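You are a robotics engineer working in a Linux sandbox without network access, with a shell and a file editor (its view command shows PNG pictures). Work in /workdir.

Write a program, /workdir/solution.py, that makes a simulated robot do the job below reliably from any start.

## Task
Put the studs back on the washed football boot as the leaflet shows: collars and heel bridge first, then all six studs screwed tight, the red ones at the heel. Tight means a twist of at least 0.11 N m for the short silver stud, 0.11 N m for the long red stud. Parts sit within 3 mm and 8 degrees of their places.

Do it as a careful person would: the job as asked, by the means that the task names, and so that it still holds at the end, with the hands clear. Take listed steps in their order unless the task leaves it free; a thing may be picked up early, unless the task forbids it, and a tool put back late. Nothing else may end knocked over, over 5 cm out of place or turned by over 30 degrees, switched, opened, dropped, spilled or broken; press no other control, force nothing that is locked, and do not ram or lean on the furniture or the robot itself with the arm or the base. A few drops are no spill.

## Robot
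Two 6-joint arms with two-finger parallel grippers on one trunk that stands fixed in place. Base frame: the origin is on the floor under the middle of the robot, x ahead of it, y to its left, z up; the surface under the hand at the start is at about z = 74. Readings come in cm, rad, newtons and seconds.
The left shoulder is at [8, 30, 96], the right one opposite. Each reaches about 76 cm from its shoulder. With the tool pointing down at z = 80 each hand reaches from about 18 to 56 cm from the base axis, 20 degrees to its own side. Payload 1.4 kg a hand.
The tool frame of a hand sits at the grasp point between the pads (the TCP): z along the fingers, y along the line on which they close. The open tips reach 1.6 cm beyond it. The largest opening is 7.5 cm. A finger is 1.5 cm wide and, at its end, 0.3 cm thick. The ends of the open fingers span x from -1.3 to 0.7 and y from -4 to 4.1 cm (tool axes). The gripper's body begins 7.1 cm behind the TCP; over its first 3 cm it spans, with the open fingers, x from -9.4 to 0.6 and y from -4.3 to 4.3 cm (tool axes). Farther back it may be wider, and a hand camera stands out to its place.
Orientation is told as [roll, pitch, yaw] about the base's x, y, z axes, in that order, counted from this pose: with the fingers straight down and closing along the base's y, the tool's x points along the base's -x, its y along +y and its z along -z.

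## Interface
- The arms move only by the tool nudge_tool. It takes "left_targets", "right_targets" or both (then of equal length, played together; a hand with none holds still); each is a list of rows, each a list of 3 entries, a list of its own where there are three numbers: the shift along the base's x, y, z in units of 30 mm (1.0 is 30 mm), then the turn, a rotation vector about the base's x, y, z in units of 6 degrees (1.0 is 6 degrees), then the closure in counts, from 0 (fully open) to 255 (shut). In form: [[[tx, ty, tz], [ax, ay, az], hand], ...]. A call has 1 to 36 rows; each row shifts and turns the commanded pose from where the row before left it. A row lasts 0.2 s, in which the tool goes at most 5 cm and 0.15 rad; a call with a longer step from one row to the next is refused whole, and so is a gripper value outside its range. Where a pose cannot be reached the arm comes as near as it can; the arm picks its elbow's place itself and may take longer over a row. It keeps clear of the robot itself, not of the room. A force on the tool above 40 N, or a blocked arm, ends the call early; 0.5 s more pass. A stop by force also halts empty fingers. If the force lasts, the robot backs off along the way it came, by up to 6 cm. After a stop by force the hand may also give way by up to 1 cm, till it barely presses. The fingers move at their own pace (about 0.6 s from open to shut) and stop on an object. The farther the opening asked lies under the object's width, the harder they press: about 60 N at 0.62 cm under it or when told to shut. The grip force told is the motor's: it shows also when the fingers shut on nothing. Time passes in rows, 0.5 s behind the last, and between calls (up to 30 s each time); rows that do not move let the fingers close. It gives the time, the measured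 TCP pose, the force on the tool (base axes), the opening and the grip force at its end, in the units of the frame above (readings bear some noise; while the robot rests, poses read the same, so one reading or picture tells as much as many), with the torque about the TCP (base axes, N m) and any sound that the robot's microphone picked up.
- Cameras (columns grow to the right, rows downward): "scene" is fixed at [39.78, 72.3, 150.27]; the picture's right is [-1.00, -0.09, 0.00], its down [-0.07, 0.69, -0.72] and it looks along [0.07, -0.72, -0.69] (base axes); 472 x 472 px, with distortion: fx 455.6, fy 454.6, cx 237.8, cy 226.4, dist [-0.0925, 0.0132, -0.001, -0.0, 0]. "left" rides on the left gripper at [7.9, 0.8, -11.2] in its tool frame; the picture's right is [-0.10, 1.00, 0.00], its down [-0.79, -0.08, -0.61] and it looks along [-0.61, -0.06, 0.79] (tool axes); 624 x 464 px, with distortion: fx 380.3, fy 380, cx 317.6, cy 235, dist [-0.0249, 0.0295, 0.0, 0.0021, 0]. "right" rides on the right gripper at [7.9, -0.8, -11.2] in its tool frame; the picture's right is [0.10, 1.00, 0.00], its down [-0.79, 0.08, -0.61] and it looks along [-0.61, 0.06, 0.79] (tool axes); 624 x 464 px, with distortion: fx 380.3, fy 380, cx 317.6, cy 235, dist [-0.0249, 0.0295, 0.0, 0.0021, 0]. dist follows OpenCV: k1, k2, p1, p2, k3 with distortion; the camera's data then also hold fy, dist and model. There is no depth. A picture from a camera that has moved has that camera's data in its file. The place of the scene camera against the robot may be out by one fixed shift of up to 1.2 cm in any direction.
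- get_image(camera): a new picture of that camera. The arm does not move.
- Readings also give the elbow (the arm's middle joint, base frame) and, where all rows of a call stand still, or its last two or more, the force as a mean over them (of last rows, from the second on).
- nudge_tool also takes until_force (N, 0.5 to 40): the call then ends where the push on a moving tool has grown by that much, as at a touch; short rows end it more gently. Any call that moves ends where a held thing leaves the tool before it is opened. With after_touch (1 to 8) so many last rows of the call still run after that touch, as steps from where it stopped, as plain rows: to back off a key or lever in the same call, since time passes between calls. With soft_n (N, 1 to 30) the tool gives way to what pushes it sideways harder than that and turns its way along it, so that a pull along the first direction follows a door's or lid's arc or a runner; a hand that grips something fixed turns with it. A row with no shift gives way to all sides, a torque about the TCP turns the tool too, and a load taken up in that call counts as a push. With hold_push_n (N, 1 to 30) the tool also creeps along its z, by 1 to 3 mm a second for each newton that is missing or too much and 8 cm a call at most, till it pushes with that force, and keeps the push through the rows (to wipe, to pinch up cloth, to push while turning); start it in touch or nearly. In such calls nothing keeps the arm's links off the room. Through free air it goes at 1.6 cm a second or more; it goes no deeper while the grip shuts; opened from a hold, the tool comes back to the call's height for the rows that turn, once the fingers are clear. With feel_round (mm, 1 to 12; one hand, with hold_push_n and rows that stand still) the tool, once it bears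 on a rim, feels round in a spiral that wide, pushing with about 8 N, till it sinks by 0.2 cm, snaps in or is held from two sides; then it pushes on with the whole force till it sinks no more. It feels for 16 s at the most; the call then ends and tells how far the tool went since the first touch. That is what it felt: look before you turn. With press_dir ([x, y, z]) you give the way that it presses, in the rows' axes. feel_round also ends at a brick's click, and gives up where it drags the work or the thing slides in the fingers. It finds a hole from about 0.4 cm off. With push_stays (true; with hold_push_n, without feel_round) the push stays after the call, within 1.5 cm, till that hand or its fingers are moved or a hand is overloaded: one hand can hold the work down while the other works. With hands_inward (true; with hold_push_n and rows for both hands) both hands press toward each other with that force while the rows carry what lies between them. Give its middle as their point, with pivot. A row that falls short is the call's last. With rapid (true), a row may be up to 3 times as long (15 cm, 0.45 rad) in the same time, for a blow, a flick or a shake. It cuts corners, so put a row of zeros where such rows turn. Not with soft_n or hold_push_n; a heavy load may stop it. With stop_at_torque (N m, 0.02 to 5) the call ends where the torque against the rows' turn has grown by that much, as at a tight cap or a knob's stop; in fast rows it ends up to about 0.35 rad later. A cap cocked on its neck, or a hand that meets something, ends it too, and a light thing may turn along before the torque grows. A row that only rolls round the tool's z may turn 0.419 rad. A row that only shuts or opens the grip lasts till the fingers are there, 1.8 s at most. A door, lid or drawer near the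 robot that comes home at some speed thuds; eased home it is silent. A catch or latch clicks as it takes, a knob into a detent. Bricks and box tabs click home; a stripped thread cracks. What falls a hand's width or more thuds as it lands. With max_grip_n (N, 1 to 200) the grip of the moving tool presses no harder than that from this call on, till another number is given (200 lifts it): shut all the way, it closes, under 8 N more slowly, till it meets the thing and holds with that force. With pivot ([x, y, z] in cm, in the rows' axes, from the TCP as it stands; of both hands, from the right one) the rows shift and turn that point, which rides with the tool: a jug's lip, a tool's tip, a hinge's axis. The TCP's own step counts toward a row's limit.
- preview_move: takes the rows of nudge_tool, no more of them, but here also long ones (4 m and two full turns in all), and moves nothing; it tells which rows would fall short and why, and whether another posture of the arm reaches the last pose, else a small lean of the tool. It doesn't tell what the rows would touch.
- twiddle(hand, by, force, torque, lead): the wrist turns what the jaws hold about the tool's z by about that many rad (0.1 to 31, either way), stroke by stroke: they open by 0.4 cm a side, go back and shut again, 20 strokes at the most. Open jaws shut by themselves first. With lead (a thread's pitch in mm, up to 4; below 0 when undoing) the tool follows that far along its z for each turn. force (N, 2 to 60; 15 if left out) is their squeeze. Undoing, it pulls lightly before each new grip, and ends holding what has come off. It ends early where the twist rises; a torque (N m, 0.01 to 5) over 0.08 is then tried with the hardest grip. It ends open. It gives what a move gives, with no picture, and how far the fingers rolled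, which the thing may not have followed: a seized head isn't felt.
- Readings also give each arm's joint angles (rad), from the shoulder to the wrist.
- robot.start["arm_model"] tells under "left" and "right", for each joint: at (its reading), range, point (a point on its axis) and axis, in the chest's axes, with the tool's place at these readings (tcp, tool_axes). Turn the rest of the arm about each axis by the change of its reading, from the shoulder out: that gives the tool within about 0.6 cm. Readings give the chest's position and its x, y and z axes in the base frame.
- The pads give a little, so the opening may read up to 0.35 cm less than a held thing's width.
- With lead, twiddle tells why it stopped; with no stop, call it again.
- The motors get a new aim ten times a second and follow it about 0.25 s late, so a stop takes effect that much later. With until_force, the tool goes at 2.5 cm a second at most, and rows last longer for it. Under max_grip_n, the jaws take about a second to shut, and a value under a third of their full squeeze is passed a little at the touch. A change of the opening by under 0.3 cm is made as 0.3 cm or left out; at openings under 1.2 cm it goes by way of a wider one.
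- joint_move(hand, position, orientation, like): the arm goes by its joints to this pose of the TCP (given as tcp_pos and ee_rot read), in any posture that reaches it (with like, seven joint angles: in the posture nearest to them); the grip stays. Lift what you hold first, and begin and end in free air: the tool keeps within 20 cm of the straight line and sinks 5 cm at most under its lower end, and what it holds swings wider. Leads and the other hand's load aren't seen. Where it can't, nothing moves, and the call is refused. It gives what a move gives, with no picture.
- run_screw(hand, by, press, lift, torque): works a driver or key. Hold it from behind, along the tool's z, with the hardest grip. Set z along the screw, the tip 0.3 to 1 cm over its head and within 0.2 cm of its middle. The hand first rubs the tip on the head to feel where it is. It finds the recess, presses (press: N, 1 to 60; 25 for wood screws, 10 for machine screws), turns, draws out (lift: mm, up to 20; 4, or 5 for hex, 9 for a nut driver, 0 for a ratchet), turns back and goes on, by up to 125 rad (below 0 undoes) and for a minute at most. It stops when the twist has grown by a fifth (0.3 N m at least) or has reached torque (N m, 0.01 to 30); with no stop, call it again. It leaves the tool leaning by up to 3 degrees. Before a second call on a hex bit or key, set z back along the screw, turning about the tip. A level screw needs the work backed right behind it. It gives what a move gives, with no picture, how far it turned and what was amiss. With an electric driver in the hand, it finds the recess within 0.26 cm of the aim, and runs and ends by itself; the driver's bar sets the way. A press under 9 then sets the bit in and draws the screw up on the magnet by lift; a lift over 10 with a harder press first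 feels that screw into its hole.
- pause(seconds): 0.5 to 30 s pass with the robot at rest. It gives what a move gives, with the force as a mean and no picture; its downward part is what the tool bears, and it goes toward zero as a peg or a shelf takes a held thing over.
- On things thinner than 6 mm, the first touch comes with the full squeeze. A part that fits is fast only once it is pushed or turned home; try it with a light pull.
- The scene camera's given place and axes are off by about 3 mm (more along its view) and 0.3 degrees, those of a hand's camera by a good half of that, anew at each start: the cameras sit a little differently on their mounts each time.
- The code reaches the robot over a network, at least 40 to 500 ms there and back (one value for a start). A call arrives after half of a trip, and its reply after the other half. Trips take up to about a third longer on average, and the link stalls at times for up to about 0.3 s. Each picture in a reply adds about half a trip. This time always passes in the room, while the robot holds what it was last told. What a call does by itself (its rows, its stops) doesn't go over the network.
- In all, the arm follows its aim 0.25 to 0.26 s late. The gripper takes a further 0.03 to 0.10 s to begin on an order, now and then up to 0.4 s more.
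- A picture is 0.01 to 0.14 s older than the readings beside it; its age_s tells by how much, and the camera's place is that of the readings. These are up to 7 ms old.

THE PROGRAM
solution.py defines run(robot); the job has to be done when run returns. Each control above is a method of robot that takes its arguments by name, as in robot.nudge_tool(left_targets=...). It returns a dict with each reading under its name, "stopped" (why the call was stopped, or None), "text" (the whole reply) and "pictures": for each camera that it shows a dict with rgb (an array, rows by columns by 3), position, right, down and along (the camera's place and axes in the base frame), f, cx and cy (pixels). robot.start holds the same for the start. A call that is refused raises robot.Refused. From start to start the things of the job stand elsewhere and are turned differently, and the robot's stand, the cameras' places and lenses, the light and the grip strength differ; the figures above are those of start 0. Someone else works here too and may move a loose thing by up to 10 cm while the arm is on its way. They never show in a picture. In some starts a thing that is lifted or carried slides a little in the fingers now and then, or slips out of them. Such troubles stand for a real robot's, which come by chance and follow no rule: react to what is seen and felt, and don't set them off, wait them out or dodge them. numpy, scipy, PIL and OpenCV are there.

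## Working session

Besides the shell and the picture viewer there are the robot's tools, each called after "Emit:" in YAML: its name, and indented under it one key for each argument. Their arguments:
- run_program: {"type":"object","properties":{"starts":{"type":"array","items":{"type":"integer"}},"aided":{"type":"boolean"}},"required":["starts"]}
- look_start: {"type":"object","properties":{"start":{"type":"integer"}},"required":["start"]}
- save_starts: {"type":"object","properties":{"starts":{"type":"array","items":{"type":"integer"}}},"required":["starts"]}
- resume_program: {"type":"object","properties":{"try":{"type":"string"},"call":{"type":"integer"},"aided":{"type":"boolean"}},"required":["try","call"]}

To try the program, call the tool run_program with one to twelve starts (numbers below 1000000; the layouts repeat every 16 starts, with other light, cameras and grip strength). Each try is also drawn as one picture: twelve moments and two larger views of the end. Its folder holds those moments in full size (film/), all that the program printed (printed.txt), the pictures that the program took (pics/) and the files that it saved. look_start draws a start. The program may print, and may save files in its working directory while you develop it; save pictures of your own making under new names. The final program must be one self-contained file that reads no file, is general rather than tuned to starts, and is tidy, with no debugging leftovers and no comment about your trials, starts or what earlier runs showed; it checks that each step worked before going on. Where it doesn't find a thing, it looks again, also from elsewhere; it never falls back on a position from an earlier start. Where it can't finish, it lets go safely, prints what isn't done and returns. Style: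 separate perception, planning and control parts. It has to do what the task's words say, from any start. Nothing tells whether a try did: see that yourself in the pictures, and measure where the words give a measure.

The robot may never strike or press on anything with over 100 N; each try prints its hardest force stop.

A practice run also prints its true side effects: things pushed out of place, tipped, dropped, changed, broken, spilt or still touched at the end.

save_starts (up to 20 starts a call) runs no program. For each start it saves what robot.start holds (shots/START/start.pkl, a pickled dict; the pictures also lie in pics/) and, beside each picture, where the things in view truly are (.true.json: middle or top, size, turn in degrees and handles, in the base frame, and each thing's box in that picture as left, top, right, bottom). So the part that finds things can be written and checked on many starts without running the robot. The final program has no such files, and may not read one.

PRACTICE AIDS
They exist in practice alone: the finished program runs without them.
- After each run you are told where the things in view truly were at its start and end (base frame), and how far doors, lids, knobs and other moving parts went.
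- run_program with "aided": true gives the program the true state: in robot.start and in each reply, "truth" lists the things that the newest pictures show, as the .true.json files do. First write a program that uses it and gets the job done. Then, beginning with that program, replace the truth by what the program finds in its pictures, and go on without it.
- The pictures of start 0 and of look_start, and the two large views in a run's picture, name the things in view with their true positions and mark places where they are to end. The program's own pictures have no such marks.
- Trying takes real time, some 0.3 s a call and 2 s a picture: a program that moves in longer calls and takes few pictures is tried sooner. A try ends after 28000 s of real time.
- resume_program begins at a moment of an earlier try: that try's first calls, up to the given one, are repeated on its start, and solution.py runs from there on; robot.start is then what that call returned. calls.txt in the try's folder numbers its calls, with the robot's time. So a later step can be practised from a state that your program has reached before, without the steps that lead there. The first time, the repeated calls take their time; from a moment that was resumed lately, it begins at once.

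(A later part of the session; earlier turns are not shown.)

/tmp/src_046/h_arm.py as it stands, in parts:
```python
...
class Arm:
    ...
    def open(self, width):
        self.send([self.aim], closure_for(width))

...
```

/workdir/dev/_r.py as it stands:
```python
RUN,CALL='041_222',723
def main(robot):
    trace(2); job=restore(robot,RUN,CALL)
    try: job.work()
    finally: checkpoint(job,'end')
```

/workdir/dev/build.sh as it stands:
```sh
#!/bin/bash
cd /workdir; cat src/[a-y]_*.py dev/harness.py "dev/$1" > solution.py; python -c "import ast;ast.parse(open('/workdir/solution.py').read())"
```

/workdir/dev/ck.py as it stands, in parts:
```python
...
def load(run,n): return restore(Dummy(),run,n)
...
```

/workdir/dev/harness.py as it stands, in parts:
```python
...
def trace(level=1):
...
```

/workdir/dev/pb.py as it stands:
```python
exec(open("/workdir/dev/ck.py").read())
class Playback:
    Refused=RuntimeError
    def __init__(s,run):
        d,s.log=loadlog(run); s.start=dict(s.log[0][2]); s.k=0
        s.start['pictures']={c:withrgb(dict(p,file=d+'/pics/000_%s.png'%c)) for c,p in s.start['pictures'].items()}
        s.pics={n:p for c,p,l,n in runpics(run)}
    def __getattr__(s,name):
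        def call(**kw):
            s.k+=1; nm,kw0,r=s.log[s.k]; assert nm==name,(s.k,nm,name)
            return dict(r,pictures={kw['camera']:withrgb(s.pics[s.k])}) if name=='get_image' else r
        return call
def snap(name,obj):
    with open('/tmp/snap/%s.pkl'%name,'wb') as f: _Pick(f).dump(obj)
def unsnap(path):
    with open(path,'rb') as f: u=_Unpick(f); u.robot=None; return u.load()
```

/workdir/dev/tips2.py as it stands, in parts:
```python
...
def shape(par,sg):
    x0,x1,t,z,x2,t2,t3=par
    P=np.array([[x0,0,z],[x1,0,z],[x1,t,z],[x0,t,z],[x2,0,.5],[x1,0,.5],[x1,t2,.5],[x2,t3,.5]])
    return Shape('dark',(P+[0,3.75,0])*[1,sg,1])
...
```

View /workdir/runs/046_start311/film.png

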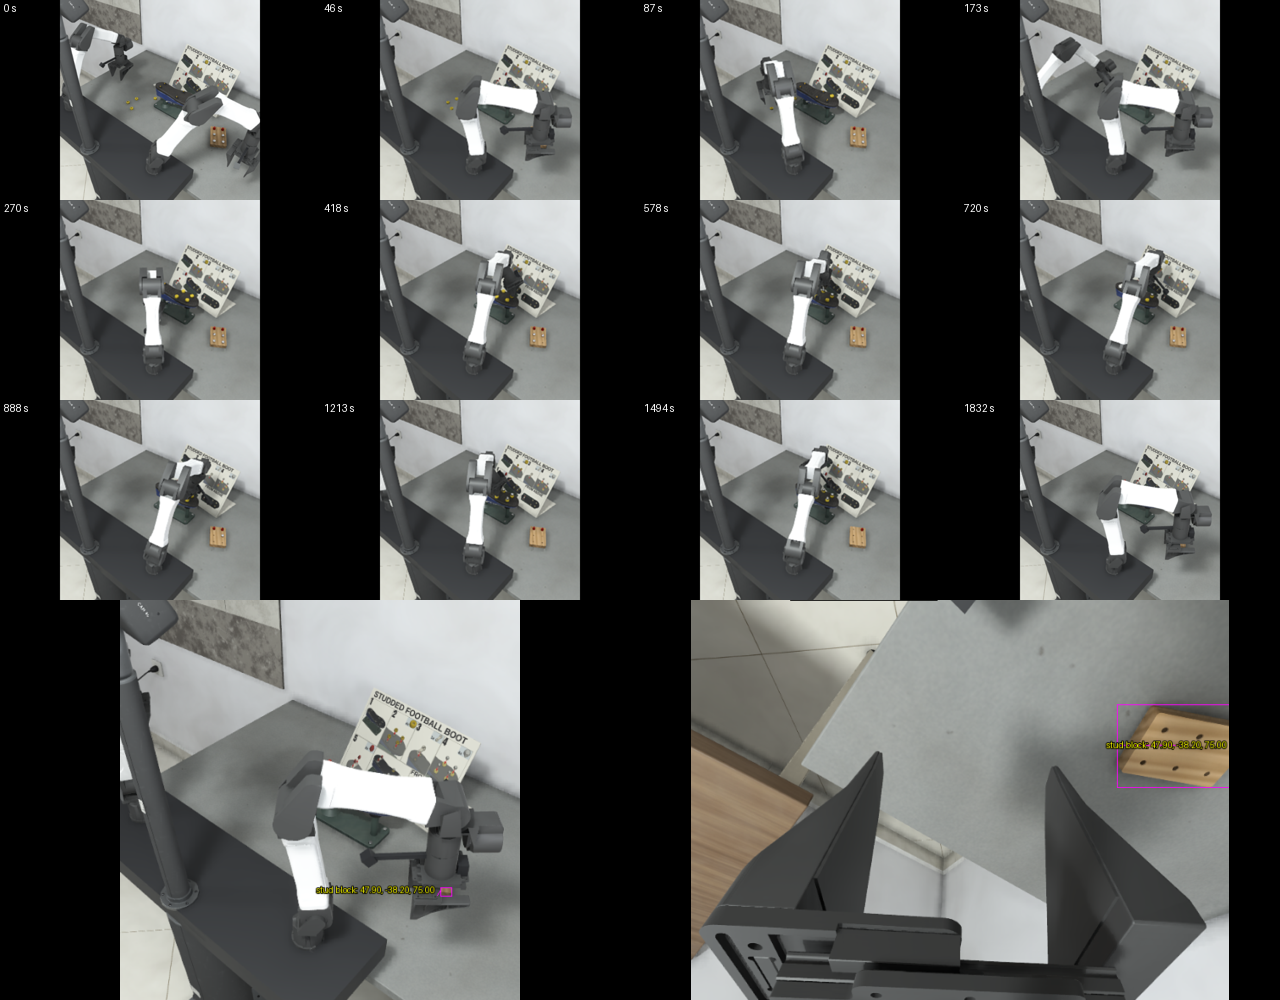

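```bash
cd /workdir/runs/046_start303; ls; ls pics | wc -l; cat printed.txt; head -5 calls.txt; wc -l calls.txt; ls film
```

```text
calls.txt
film
film.png
pics
printed.txt
solution.py
454
Trouble: the thread of the silver stud does not catch.
Trouble: no silver stud is to be seen within reach.
Trouble: no silver stud is to be seen within reach.
Trouble: no silver stud is to be seen within reach.
Trouble: no silver stud is to be seen within reach.
Trouble: the fingers missed the silver stud.
1 2.3 s nudge_tool
2 4.8 s nudge_tool
3 6.2 s nudge_tool
4 8.8 s nudge_tool
5 8.9 s get_image
1404 calls.txt
00_0s.png
01_61s.png
02_139s.png
03_331s.png
04_542s.png
05_745s.png
06_1023s.png
07_1296s.png
08_1505s.png
09_1785s.png
10_2086s.png
11_2342s.png
```

```bash
cd /workdir/runs; ls 046_start311/pics | tail -4; python - <<'E'
import glob,cv2,numpy as np
ims=[]
for d in sorted(glob.glob('/workdir/runs/046_start*')):
    f=sorted(glob.glob(d+'/pics/*.png'),key=lambda p:int(p.split('/')[-1].split('_')[0]))[-1]
    im=cv2.imread(f)[::-1,::-1].copy()
    im=cv2.resize(im,(468,348))
    cv2.putText(im,d[-3:]+' '+f.split('/')[-1],(5,20),0,0.6,(0,255,0),2)
    ims.append(im)
cv2.imwrite('/workdir/pics/m.png',np.vstack([np.hstack(ims[i:i+4]) for i in (0,4,8)]))
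E
```

```text
950_right.json
950_right.png
996_right.json
996_right.png
```

View /workdir/pics/m.png

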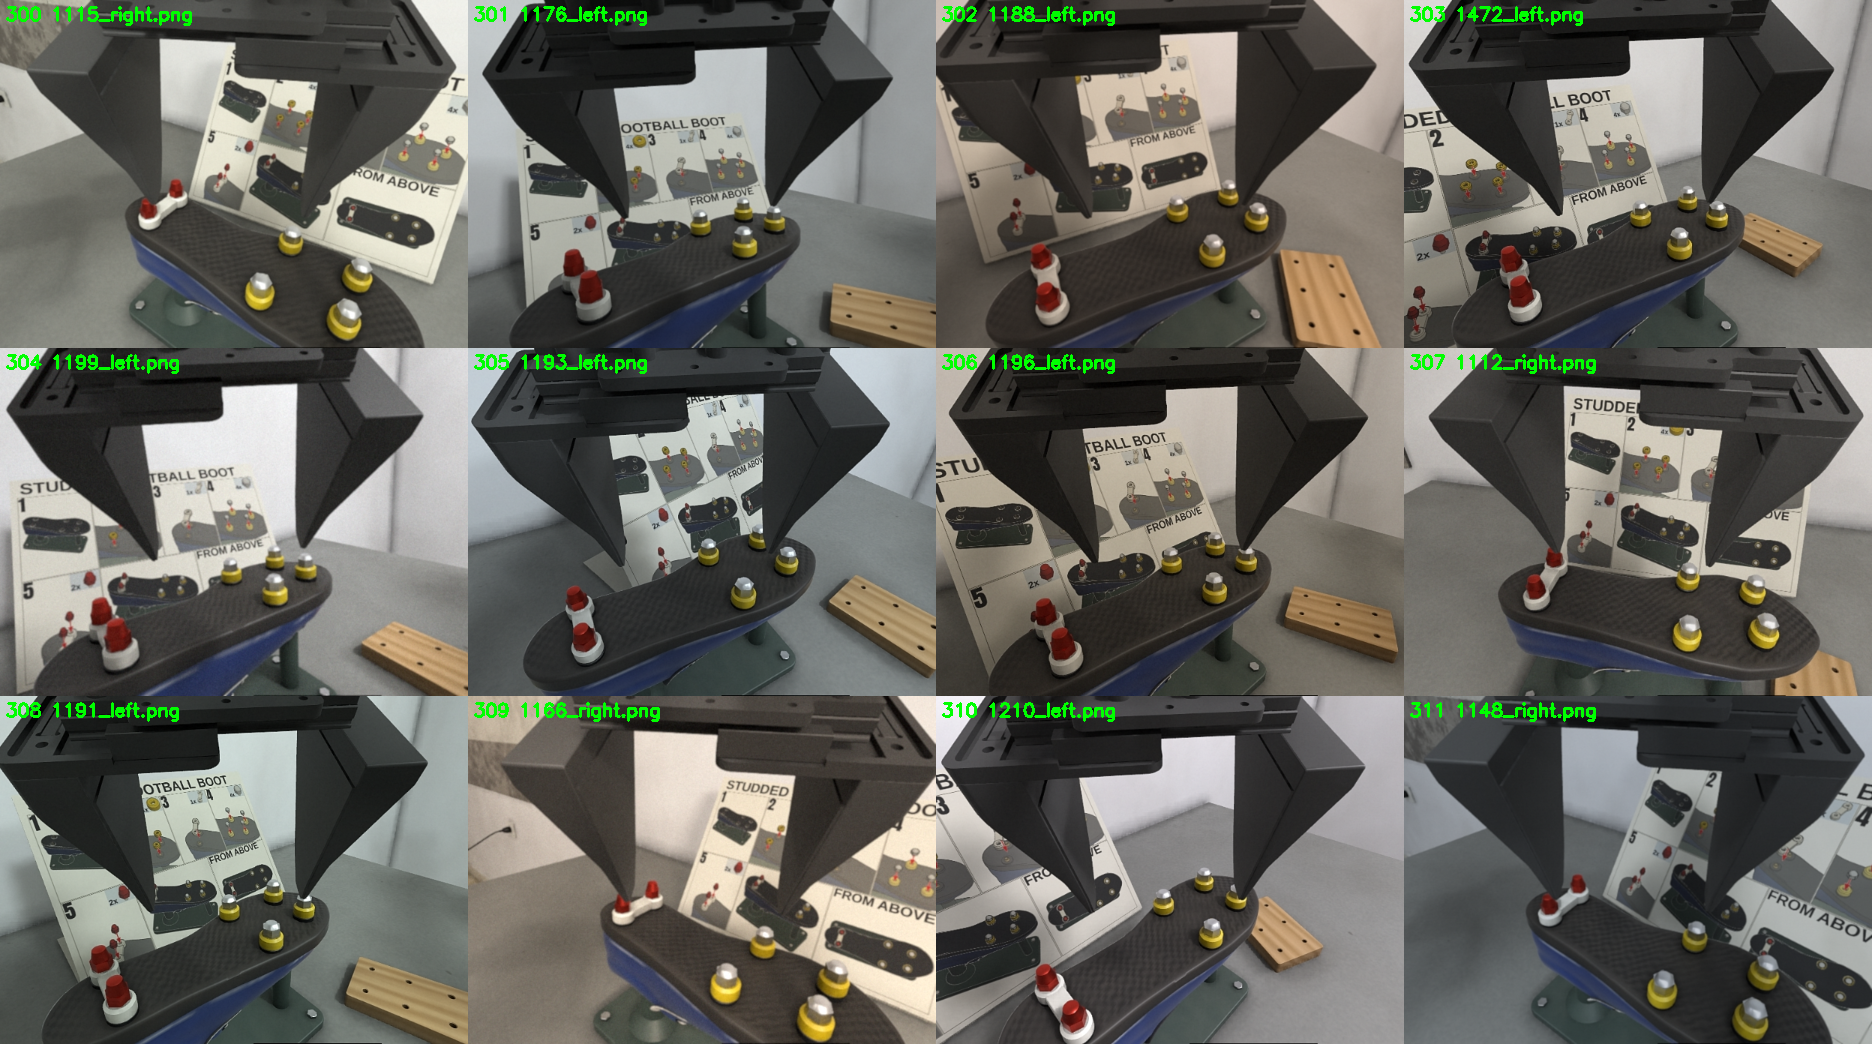

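```bash
cd /workdir/runs/046_start303; ls pics/*.png | sed 's/pics\///;s/.png//' | sort -n | tr '\n' ' '; echo; cat pics/$(ls pics | grep json | sort -n | tail -1); cat /workdir/dev/mm.py; cat /workdir/dev/playback2.py; cat /workdir/dev/resume.sh
```

```text
000_left 000_right 000_scene 006_scene 009_right 011_right 013_right 017_left 020_left 022_left 025_scene 026_scene 028_left 031_left 034_left 048_left 050_left 059_left 063_left 067_left 071_left 075_left 078_left 086_left 090_left 106_left 111_left 114_left 118_left 121_left 128_left 134_left 149_left 154_left 157_left 162_left 165_left 175_left 179_left 188_left 193_left 197_left 200_left 204_left 212_left 214_left 224_left 231_left 233_left 237_right 239_right 242_right 252_right 255_right 268_right 286_right 289_right 306_right 310_right 328_right 331_right 341_right 343_right 356_scene 358_right 360_right 363_right 370_right 374_right 385_right 395_right 397_right 401_right 439_right 468_right 510_right 525_right 527_right 530_right 537_right 542_right 554_right 567_left 569_left 572_left 599_left 626_left 663_left 686_right 688_right 691_right 697_right 700_right 710_right 719_right 721_right 725_right 754_right 785_right 821_right 834_right 837_right 840_scene 842_left 844_left 846_left 848_left 850_left 852_left 854_left 856_left 858_left 861_left 863_left 865_left 868_left 871_right 873_right 875_right 877_right 880_scene 882_right 885_right 888_scene 890_left 892_left 894_left 896_left 898_left 900_left 902_left 904_left 906_left 909_left 912_left 914_left 917_left 920_right 922_right 924_right 926_right 929_scene 931_right 934_right 937_scene 939_left 941_left 943_left 945_left 947_left 949_left 951_left 953_left 955_left 958_left 961_left 963_left 966_left 969_right 971_right 973_right 975_right 978_scene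 980_right 983_right 986_scene 988_left 990_left 992_left 994_left 996_left 998_left 1000_left 1002_left 1004_left 1007_left 1010_left 1012_left 1015_left 1018_right 1020_right 1022_right 1024_right 1027_scene 1029_left 1031_left 1034_left 1037_left 1044_scene 1046_left 1048_left 1051_left 1054_left 1060_left 1062_left 1072_left 1082_left 1084_left 1086_left 1114_left 1140_left 1175_left 1188_right 1190_right 1193_right 1200_right 1204_right 1215_right 1226_left 1228_left 1230_left 1260_left 1286_left 1321_left 1333_right 1335_right 1339_right 1346_right 1348_right 1356_right 1368_left 1370_left 1372_left 1400_left 1425_left 1461_left 1472_left 
{"position": [31.78, 17.91, 105.68], "right": [0.5615, 0.8239, 0.0769], "down": [0.312, -0.2969, 0.9025], "along": [0.7664, -0.4828, -0.4237], "f": 380.3, "cx": 317.6, "cy": 235.0, "fy": 380.0, "dist": [-0.0249, 0.0295, 0.0, 0.0021, 0], "model": "radial", "age_s": 0.047}import sys,glob,os,numpy as np,cv2
# usage: mm.py cols scale run:n[,n|a-b] ...   (env CROP)
cols,scale=int(sys.argv[1]),float(sys.argv[2]); ims=[]
for arg in sys.argv[3:]:
    run,ns=arg.split(':'); d=(glob.glob('/workdir/runs/%s'%run.replace('_','_start')) or glob.glob('/workdir/runs/%s*'%run))[0]; files=sorted(glob.glob(d+'/fit_*.jpg'))
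    for a in ns.split(','):
        lo,hi=(map(int,a.split('-')) if '-' in a else (int(a),int(a)))
        for f in files:
            if lo<=int(f[-8:-4])<=hi:
                im=cv2.imread(f)
                if os.environ.get('CROP'): x0,y0,x1,y1=map(int,os.environ['CROP'].split(',')); im=im[y0:y1,x0:x1]
                im=cv2.resize(im,None,fx=scale,fy=scale,interpolation=cv2.INTER_AREA if scale<1 else cv2.INTER_CUBIC); cv2.putText(im,run[4:]+':'+str(int(f[-8:-4])),(4,18),0,.55,(0,255,255),2); ims.append(im)
h=max(i.shape[0] for i in ims);w=max(i.shape[1] for i in ims); M=np.zeros(((len(ims)+cols-1)//cols*h,cols*w,3),np.uint8)
for k,i in enumerate(ims): M[k//cols*h:k//cols*h+i.shape[0],k%cols*w:k%cols*w+i.shape[1]]=i
cv2.imwrite('/workdir/pics/m.png',M)
exec(open("/workdir/dev/pb.py").read())
run=sys.argv[1]; R=Log(Playback(run)); stop=int(sys.argv[2])
def hook(r,room,v,*things):
    if R.n>stop: sys.exit()
    b=[t for t in room.parts if 'stud' in t.kind and isinstance(t.holder,Hand)]
    if b:
        v.picture.maps={}; tr=[t for t in R.log[-1][2].get('truth') or [] if 'stud' in t['name'] and 'collar' not in t['name'] and level_gap(t['centre'],b[0].pose.p)<3]
        snap('../snap2/%s_%04d'%(run,R.n),(v,things,b[0],tr))
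_wrap(Room,'fit_boot',after=hook)
Job(R).work()
#!/bin/bash
cd /workdir; (echo "RUN,CALL='$1',$2"; cat dev/${3:-res.py}) > dev/_r.py; dev/build.sh _r.py
```

```bash
cd /workdir; cat > dev/um.py <<'E'
import sys,glob,os,numpy as np,cv2
# usage: um.py cols scale run:n[,n|a-b] ...   (raw pictures; env CROP)
cols,scale=int(sys.argv[1]),float(sys.argv[2]); ims=[]
for arg in sys.argv[3:]:
    run,ns=arg.split(':'); d=glob.glob('/workdir/runs/%s*'%run.replace('_','_start'))[0]
    files=sorted(glob.glob(d+'/pics/*.png'),key=lambda p:int(os.path.basename(p).split('_')[0]))
    for a in ns.split(','):
        lo,hi=(map(int,a.split('-')) if '-' in a else (int(a),int(a)))
        for f in files:
            n=os.path.basename(f)[:-4]
            if lo<=int(n.split('_')[0])<=hi:
                im=cv2.imread(f)
                if 'scene' not in n: im=im[::-1,::-1].copy()
                if os.environ.get('CROP'): x0,y0,x1,y1=map(int,os.environ['CROP'].split(',')); im=im[y0:y1,x0:x1]
                im=cv2.resize(im,None,fx=scale,fy=scale,interpolation=cv2.INTER_AREA if scale<1 else cv2.INTER_CUBIC); cv2.putText(im,n,(4,18),0,.55,(0,255,255),2); ims.append(im)
h=max(i.shape[0] for i in ims);w=max(i.shape[1] for i in ims); M=np.zeros(((len(ims)+cols-1)//cols*h,cols*w,3),np.uint8)
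for k,i in enumerate(ims): M[k//cols*h:k//cols*h+i.shape[0],k%cols*w:k%cols*w+i.shape[1]]=i
cv2.imwrite('/workdir/pics/m.png',M)
E
CROP=150,120,480,400 python dev/um.py 6 0.9 046_303:237-356
```

```text
(no output)
```

View /workdir/pics/m.png

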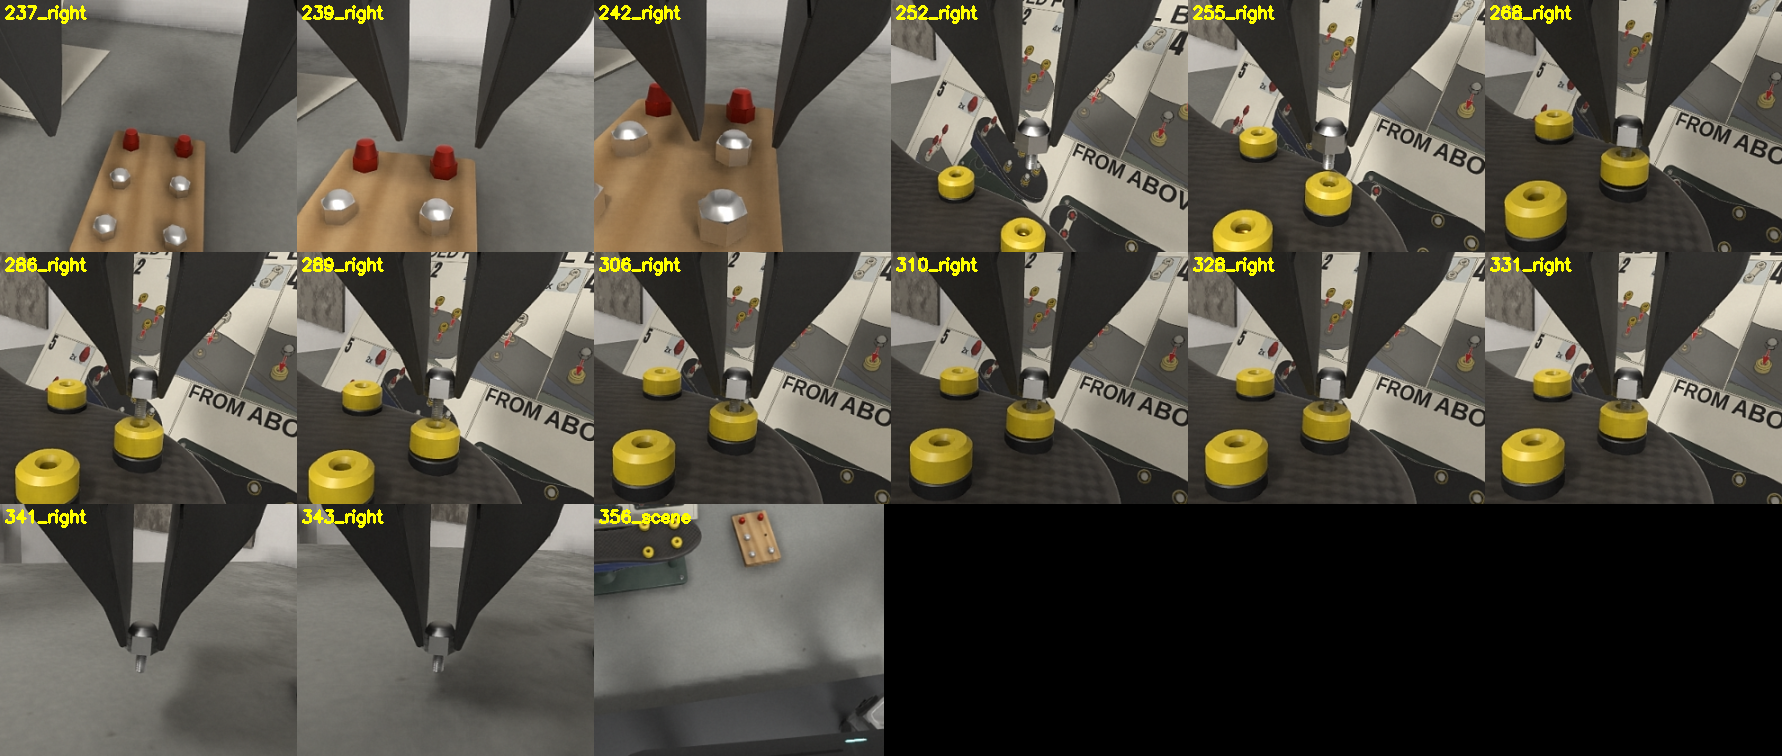

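```bash
cd /workdir; python dev/um.py 4 0.75 046_303:834-840,877-885,1024-1062
```

```text
(no output)
```

View /workdir/pics/m.png

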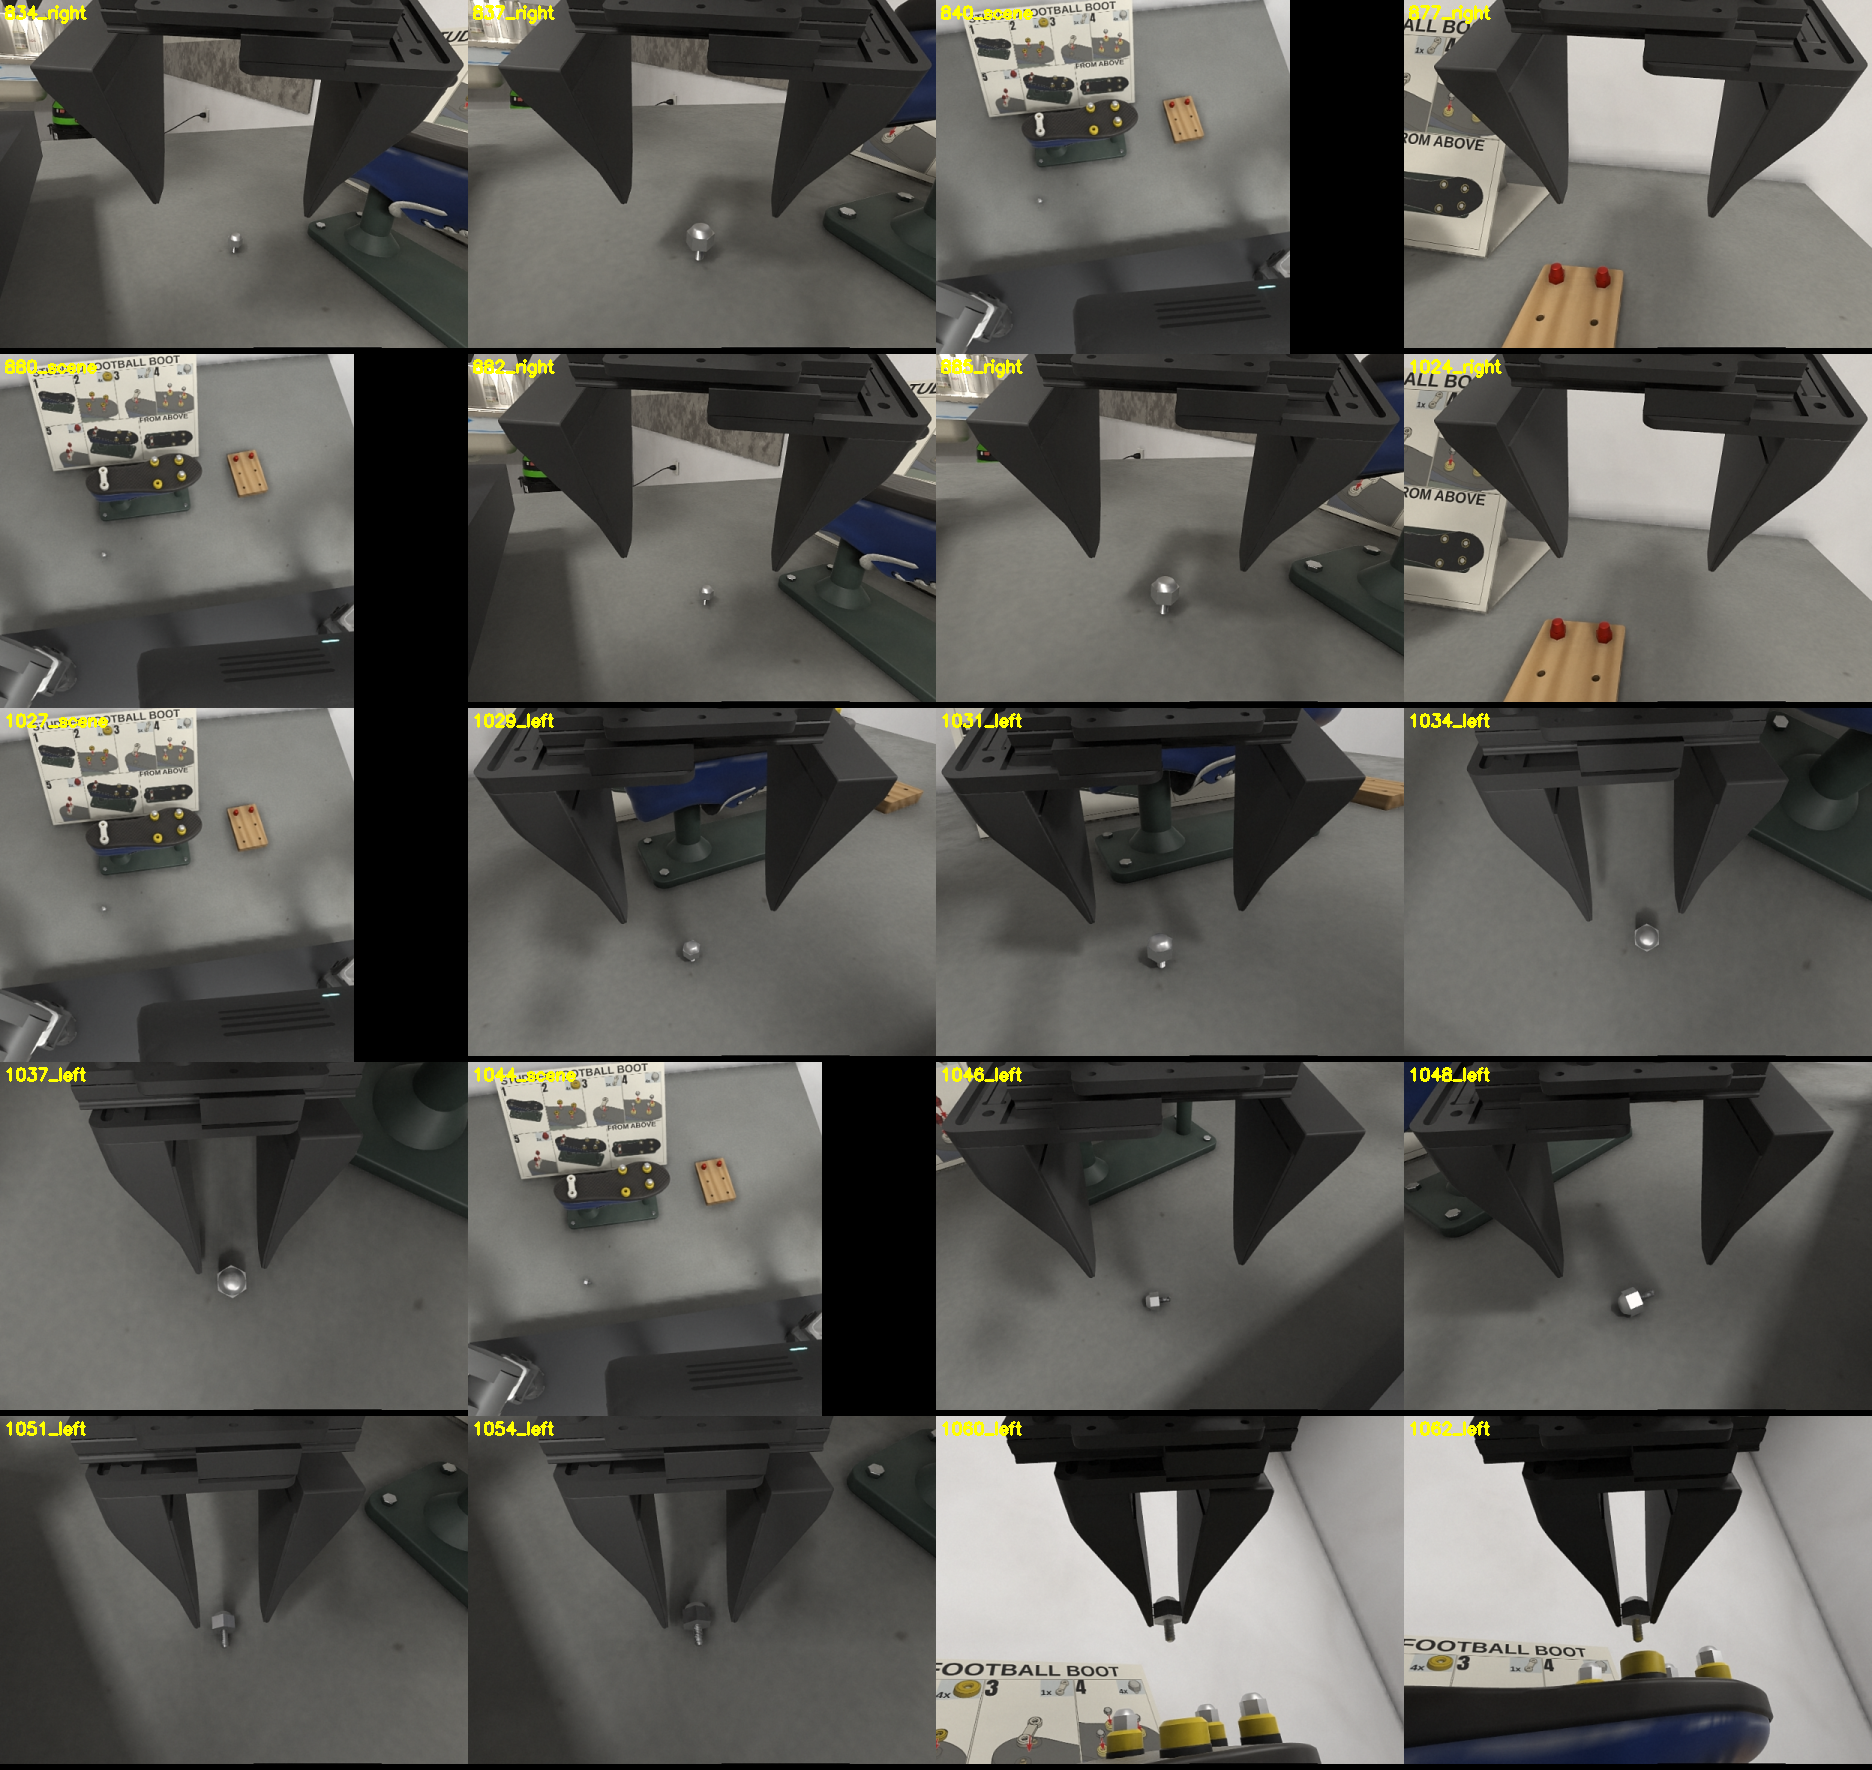

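```bash
cd /workdir; CROP=245,215,375,355 python dev/um.py 4 3.2 046_303:255-331,385; sed -n '245,335p' runs/046_start303/calls.txt | awk '{printf "%s:%s%s ", $1,$2,($4=="get_image"?"*":"")}'; for n in 255 268 286 289 306 310 328 331 385 395; do python -c "
import json;j=json.load(open('runs/046_start303/pics/${n}_right.json'));print($n,j['position'],j['along'],j['right'])"; done
```

```text
245:283.8 246:284.6 247:285.5 248:286.2 249:287.0 250:287.8 251:288.6 252:288.6* 253:292.4 254:293.2 255:293.2* 256:294.4 257:295.2 258:298.0 259:299.2 260:302.0 261:303.1 262:304.1 263:304.9 264:305.7 265:306.4 266:307.2 267:308.2 268:309.0 269:309.8 270:310.6 271:310.6* 272:314.3 273:315.1 274:315.2* 275:316.2 276:317.0 277:320.0 278:321.2 279:324.2 280:325.2 281:325.9 282:326.7 283:327.5 284:328.3 285:329.0 286:329.8 287:330.6 288:331.4 289:332.1 290:332.9 291:333.0* 292:336.7 293:337.5 294:337.6* 295:338.8 296:339.6 297:342.6 298:343.8 299:346.7 300:347.7 301:351.2 302:352.8 303:352.9* 304:354.4 305:354.5* 306:355.4 307:356.2 308:356.9 309:357.7 310:358.6 311:359.4 312:360.1 313:361.1 314:362.5 315:364.1 316:370.9 317:371.0* 318:376.3 319:376.4* 320:378.2 321:378.3* 322:379.8 323:381.2 324:381.3* 325:382.4 326:383.9 327:385.4 328:388.5 329:391.6 330:391.7* 331:393.4 332:394.6 333:395.6 334:395.7* 335:397.0 255 [43.26, -11.26, 99.18] [0.6729, 0.6278, -0.3912] [-0.6941, 0.7187, -0.0406]
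268 [43.26, -11.68, 97.45] [0.6778, 0.6392, -0.3632] [-0.6954, 0.7178, -0.0344]
286 [43.09, -11.5, 96.99] [0.6981, 0.6508, -0.2987] [-0.6911, 0.7215, -0.0435]
289 [43.18, -11.4, 96.77] [0.7015, 0.6525, -0.2865] [-0.6909, 0.7213, -0.0486]
306 [42.85, -11.79, 96.61] [0.6956, 0.6492, -0.3074] [-0.6915, 0.7212, -0.0417]
310 [42.83, -11.79, 96.49] [0.6965, 0.6505, -0.3031] [-0.6915, 0.7213, -0.0407]
328 [42.95, -12.0, 96.46] [0.6978, 0.6503, -0.3005] [-0.6897, 0.7232, -0.0367]
331 [42.86, -12.05, 96.24] [0.6989, 0.6547, -0.288] [-0.6914, 0.7215, -0.0374]
385 [44.92, -13.0, 97.28] [0.5585, 0.7482, -0.3582] [-0.8078, 0.5887, -0.0299]
395 [40.27, 3.63, 96.13] [0.8949, -0.4461, -0.016] [0.441, 0.889, -0.1232]
```

View /workdir/pics/m.png

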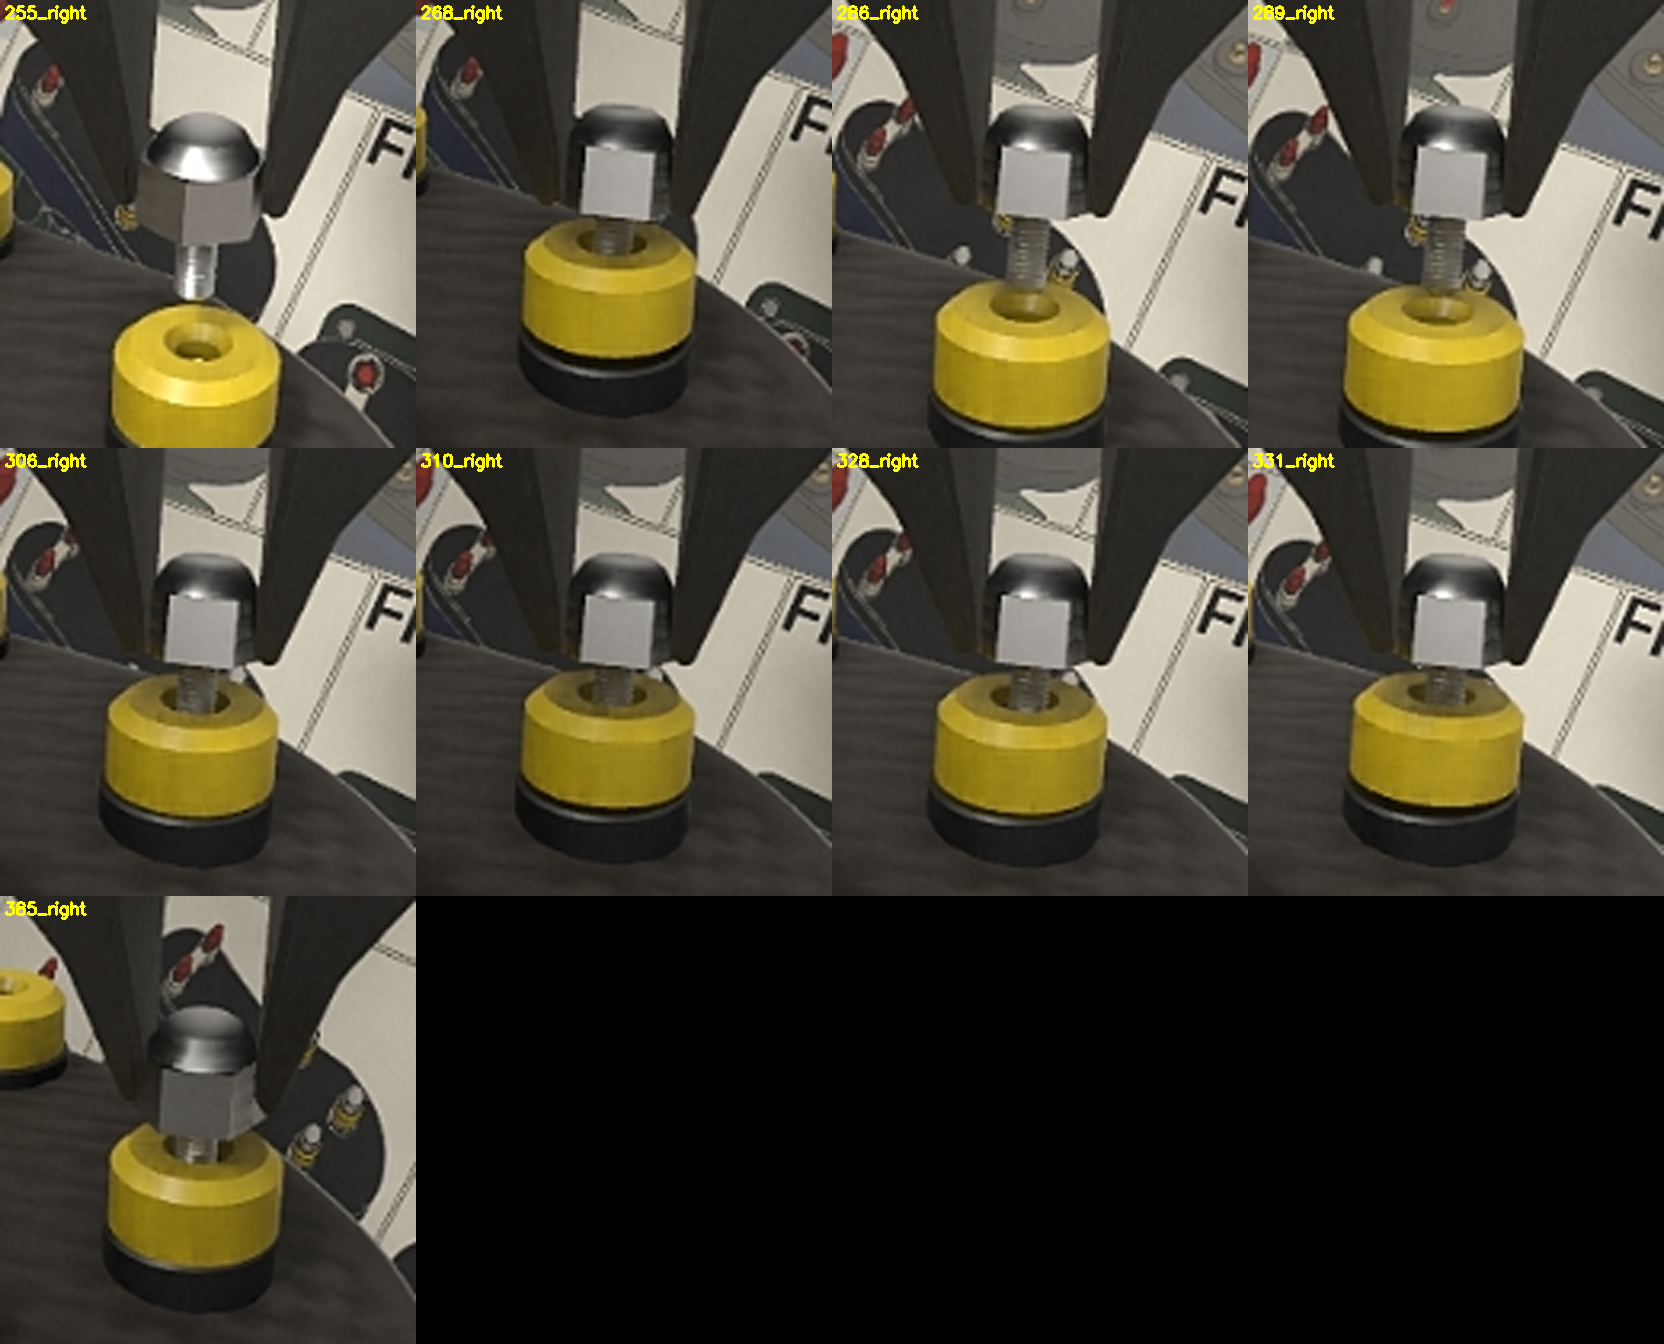

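```bash
cd /workdir; python - <<'E'
import glob,re,collections,numpy as np
rows=[]
for f in sorted(glob.glob('runs/04[0-5]_*/trace.txt')+glob.glob('runs/03[3-9]_*/trace.txt')):
    cur=None;kind=None
    for l in open(f):
        t=l.split()
        if 'CHECKPOINT' in l: kind='silver' if 'silver' in l else 'red' if 'red' in l else None
        if len(t)>2 and t[1]=='took' and kind:
            cur=dict(run=f.split('/')[1],n=t[0],kind=kind,w=float(t[2]),catch=[],ws=[],mis=[]); rows.append(cur)
        elif cur and len(t)>2 and t[1]=='catches': cur['catch'].append(t[2][0]); cur['ws'].append(float(t[-1]))
        elif cur and len(t)>2 and t[1]=='lowered': cur['ws'].append(float(t[-1]))
        elif cur and len(t)>2 and t[1]=='MISHAP': cur['mis'].append(' '.join(t[2:9]))
        elif len(t)>1 and t[1]=='started': cur=None
print(len(rows))
for k in ('silver','red'):
    w=np.array([r['w'] for r in rows if r['kind']==k]); print(k,np.histogram(w,np.arange(1.15,1.62,0.03))[0])
print(np.arange(1.15,1.62,0.03).round(2))
for r in rows:
    if 'F' in r['catch'] or r['mis'] or (r['ws'] and r['w']-min(r['ws'])>0.08): print(r['run'],r['n'],r['kind'],r['w'],''.join(r['catch']),r['ws'],r['mis'][:1])
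E
```

```text
336
silver [ 0  0  0  0 96 27  0  1  9 34 57  1  0  0  1]
red [ 0  0  0  1 49 13  0  1  6 17 19  0  0  0  0]
[1.15 1.18 1.21 1.24 1.27 1.3  1.33 1.36 1.39 1.42 1.45 1.48 1.51 1.54
 1.57 1.6 ]
033_start202 721 silver 1.47  [1.28] []
038_start101 350 silver 1.41 T [1.39, 1.3] []
038_start101 457 red 1.43 T [1.3, 1.28] []
038_start102 280 silver 1.47 T [1.4, 1.27] []
038_start102 450 red 1.45 T [1.29, 1.27] []
038_start103 233 silver 1.45 T [1.4, 1.29] []
038_start103 267 silver 1.43 T [1.29, 1.29] []
038_start103 368 red 1.43  [] ['the right hand is empty']
038_start96 271 silver 1.3  [] ['the right hand is empty']
038_start96 290 silver 1.45 T [1.45, 1.43, 1.28] []
038_start96 330 silver 1.43  [] ['the right hand is empty']
038_start98 271 silver 1.44 T [1.29, 1.29, 1.29, 1.29, 1.29] []
038_start98 392 silver 1.44  [] ['the right hand is empty']
038_start99 273 silver 1.44 T [1.28, 1.28] []
038_start99 311 silver 1.42 T [1.37, 1.29] []
038_start99 389 red 1.47 T [1.42, 1.29] []
041_start208 524 silver 1.44 T [1.36, 1.29] []
041_start208 803 red 1.4 T [1.29, 1.29] []
041_start209 828 red 1.45 T [1.28, 1.28] []
041_start210 235 silver 1.45 T [1.42, 1.28] []
041_start210 371 silver 1.39 T [1.28, 1.28] []
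041_start210 645 silver 1.42 T [1.28, 1.28] []
041_start211 495 silver 1.43 T [1.28, 1.28] []
041_start212 682 silver 1.48 T [1.44, 1.29] []
041_start212 825 red 1.44 T [1.29, 1.29] []
041_start213 511 silver 1.41 T [1.29, 1.27] []
041_start213 801 red 1.41 T [1.29, 1.27] []
041_start213 946 red 1.43 T [1.29, 1.29] []
041_start214 235 silver 1.46 T [1.43, 1.27] []
041_start214 939 red 1.46 T [1.43, 1.27] []
041_start215 282 silver 1.48 T [1.4, 1.3] []
041_start215 840 red 1.44 T [1.3, 1.3] []
041_start215 986 red 1.48 T [1.48, 1.3] []
041_start217 649 silver 1.48 T [1.43, 1.27] []
041_start217 788 red 1.45 T [1.27, 1.27] []
041_start218 383 silver 1.41 T [1.27, 1.27] []
041_start218 521 silver 1.46 FT [1.27, 1.27, 1.27, 1.27, 1.27] []
041_start218 678 silver 1.46 T [1.29, 1.27] []
041_start218 822 red 1.46 T [1.29, 1.29] []
041_start221 212 silver 1.43 T [1.41, 1.29] []
041_start221 814 red 1.39 T [1.28, 1.28] []
041_start221 967 red 1.41 T [1.28, 1.28] []
041_start222 693 silver 1.46  [1.46] ['the silver stud is not where it']
043_start216 257 silver 1.44 T [1.41, 1.27] []
043_start219 205 silver 1.44 T [1.3, 1.27] []
043_start219 340 silver 1.44 T [1.42, 1.3] []
043_start219 621 silver 1.42 T [1.27, 1.27] []
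043_start219 898 red 1.44 T [1.42, 1.27, 1.27] []
043_start220 495 silver 1.43 T [1.29, 1.28] []
043_start220 633 silver 1.46 T [1.46, 1.28] []
043_start223 224 silver 1.44 T [1.27, 1.27] []
043_start223 768 silver 1.45 T [1.29, 1.27] []
043_start224 559 silver 1.47 T [1.38, 1.29] []
043_start224 693 silver 1.44 T [1.29, 1.29] []
043_start224 835 red 1.44 T [1.29, 1.29] []
043_start224 988 red 1.41 T [1.29, 1.29] []
043_start225 866 red 1.46 T [1.4, 1.27] []
043_start226 660 silver 1.44 T [1.41, 1.27] []
043_start227 376 silver 1.46 T [1.46, 1.29] []
043_start227 515 silver 1.43 T [1.29, 1.29] []
043_start227 943 red 1.46 T [1.29, 1.29] []
043_start228 800 red 1.45 T [1.28, 1.28] []
043_start229 631 silver 1.46  [] ['the right hand is empty']
043_start230 668 silver 1.47 T [1.44, 1.29] []
043_start230 965 red 1.47 T [1.29, 1.29] []
043_start238 701 silver 1.47 T [1.46, 1.29] []
044_start231 235 silver 1.46 T [1.3, 1.3] []
044_start231 379 silver 1.42 T [1.28, 1.28] []
044_start231 805 red 1.43 T [1.3, 1.3] []
044_start231 972 red 1.45 T [1.42, 1.3] []
044_start232 231 silver 1.43 T [1.4, 1.27] []
044_start232 370 silver 1.4 T [1.36, 1.27] []
044_start232 641 silver 1.43 T [1.4, 1.27] []
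044_start233 251 silver 1.45 T [1.28, 1.28] []
044_start233 527 silver 1.45 T [1.28, 1.28] []
044_start233 822 red 1.45 T [1.28, 1.28] []
044_start234 519 silver 1.44 T [1.29, 1.29] []
044_start234 798 red 1.48 T [1.29, 1.29] []
044_start235 216 silver 1.44 T [1.39, 1.28] []
044_start235 358 silver 1.46 T [1.3, 1.3] []
044_start235 922 red 1.4 T [1.3, 1.28, 1.28] []
044_start236 486 silver 1.42 T [1.28, 1.28] []
044_start236 623 silver 1.46 T [1.4, 1.28] []
044_start237 206 silver 1.43 FFFF [1.27, 1.27, 1.27, 1.27, 1.28, 1.28, 1.28, 1.28, 1.28, 1.28, 1.28, 1.28] ['the thread of the silver stud does']
044_start239 216 silver 1.44 T [1.27, 1.27] []
044_start241 735 silver 1.48 T [1.44, 1.29] []
044_start241 877 red 1.44 T [1.29, 1.29] []
044_start246 264 silver 1.48 T [1.3, 1.27] []
044_start246 677 silver 1.48 T [1.27, 1.3] []
044_start246 954 red 1.25  [0.99] ['the left hand is empty']
044_start254 687 silver 1.46  [1.46] ['no silver stud is to be seen']
045_start240 544 silver 1.46 T [1.43, 1.27] []
045_start240 691 silver 1.43 T [1.27, 1.27] []
045_start242 240 silver 1.43 T [1.43, 1.27] []
045_start242 670 silver 1.45 T [1.27, 1.27] []
045_start243 383 silver 1.45 T [1.28, 1.28] []
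045_start247 239 silver 1.46 T [1.45, 1.29] []
045_start247 386 silver 1.29 FFT [1.28, 1.28, 1.28, 1.28, 1.28, 1.28, 1.28, 1.29] []
045_start247 830 red 1.46 T [1.43, 1.29] []
045_start249 262 silver 1.46 T [1.27, 1.27] []
045_start249 896 red 1.46 T [1.43, 1.3] []
045_start253 204 silver 1.44 T [1.28, 1.28] []
045_start253 935 red 1.42 T [1.28, 1.28] []
045_start257 837 red 1.47 T [1.44, 1.29] []
045_start261 704 silver 1.47 T [1.47, 1.29, 1.29] []
045_start278 671 silver 1.46 T [1.29, 1.28] []
045_start278 944 red 1.46 T [1.45, 1.29] []
```

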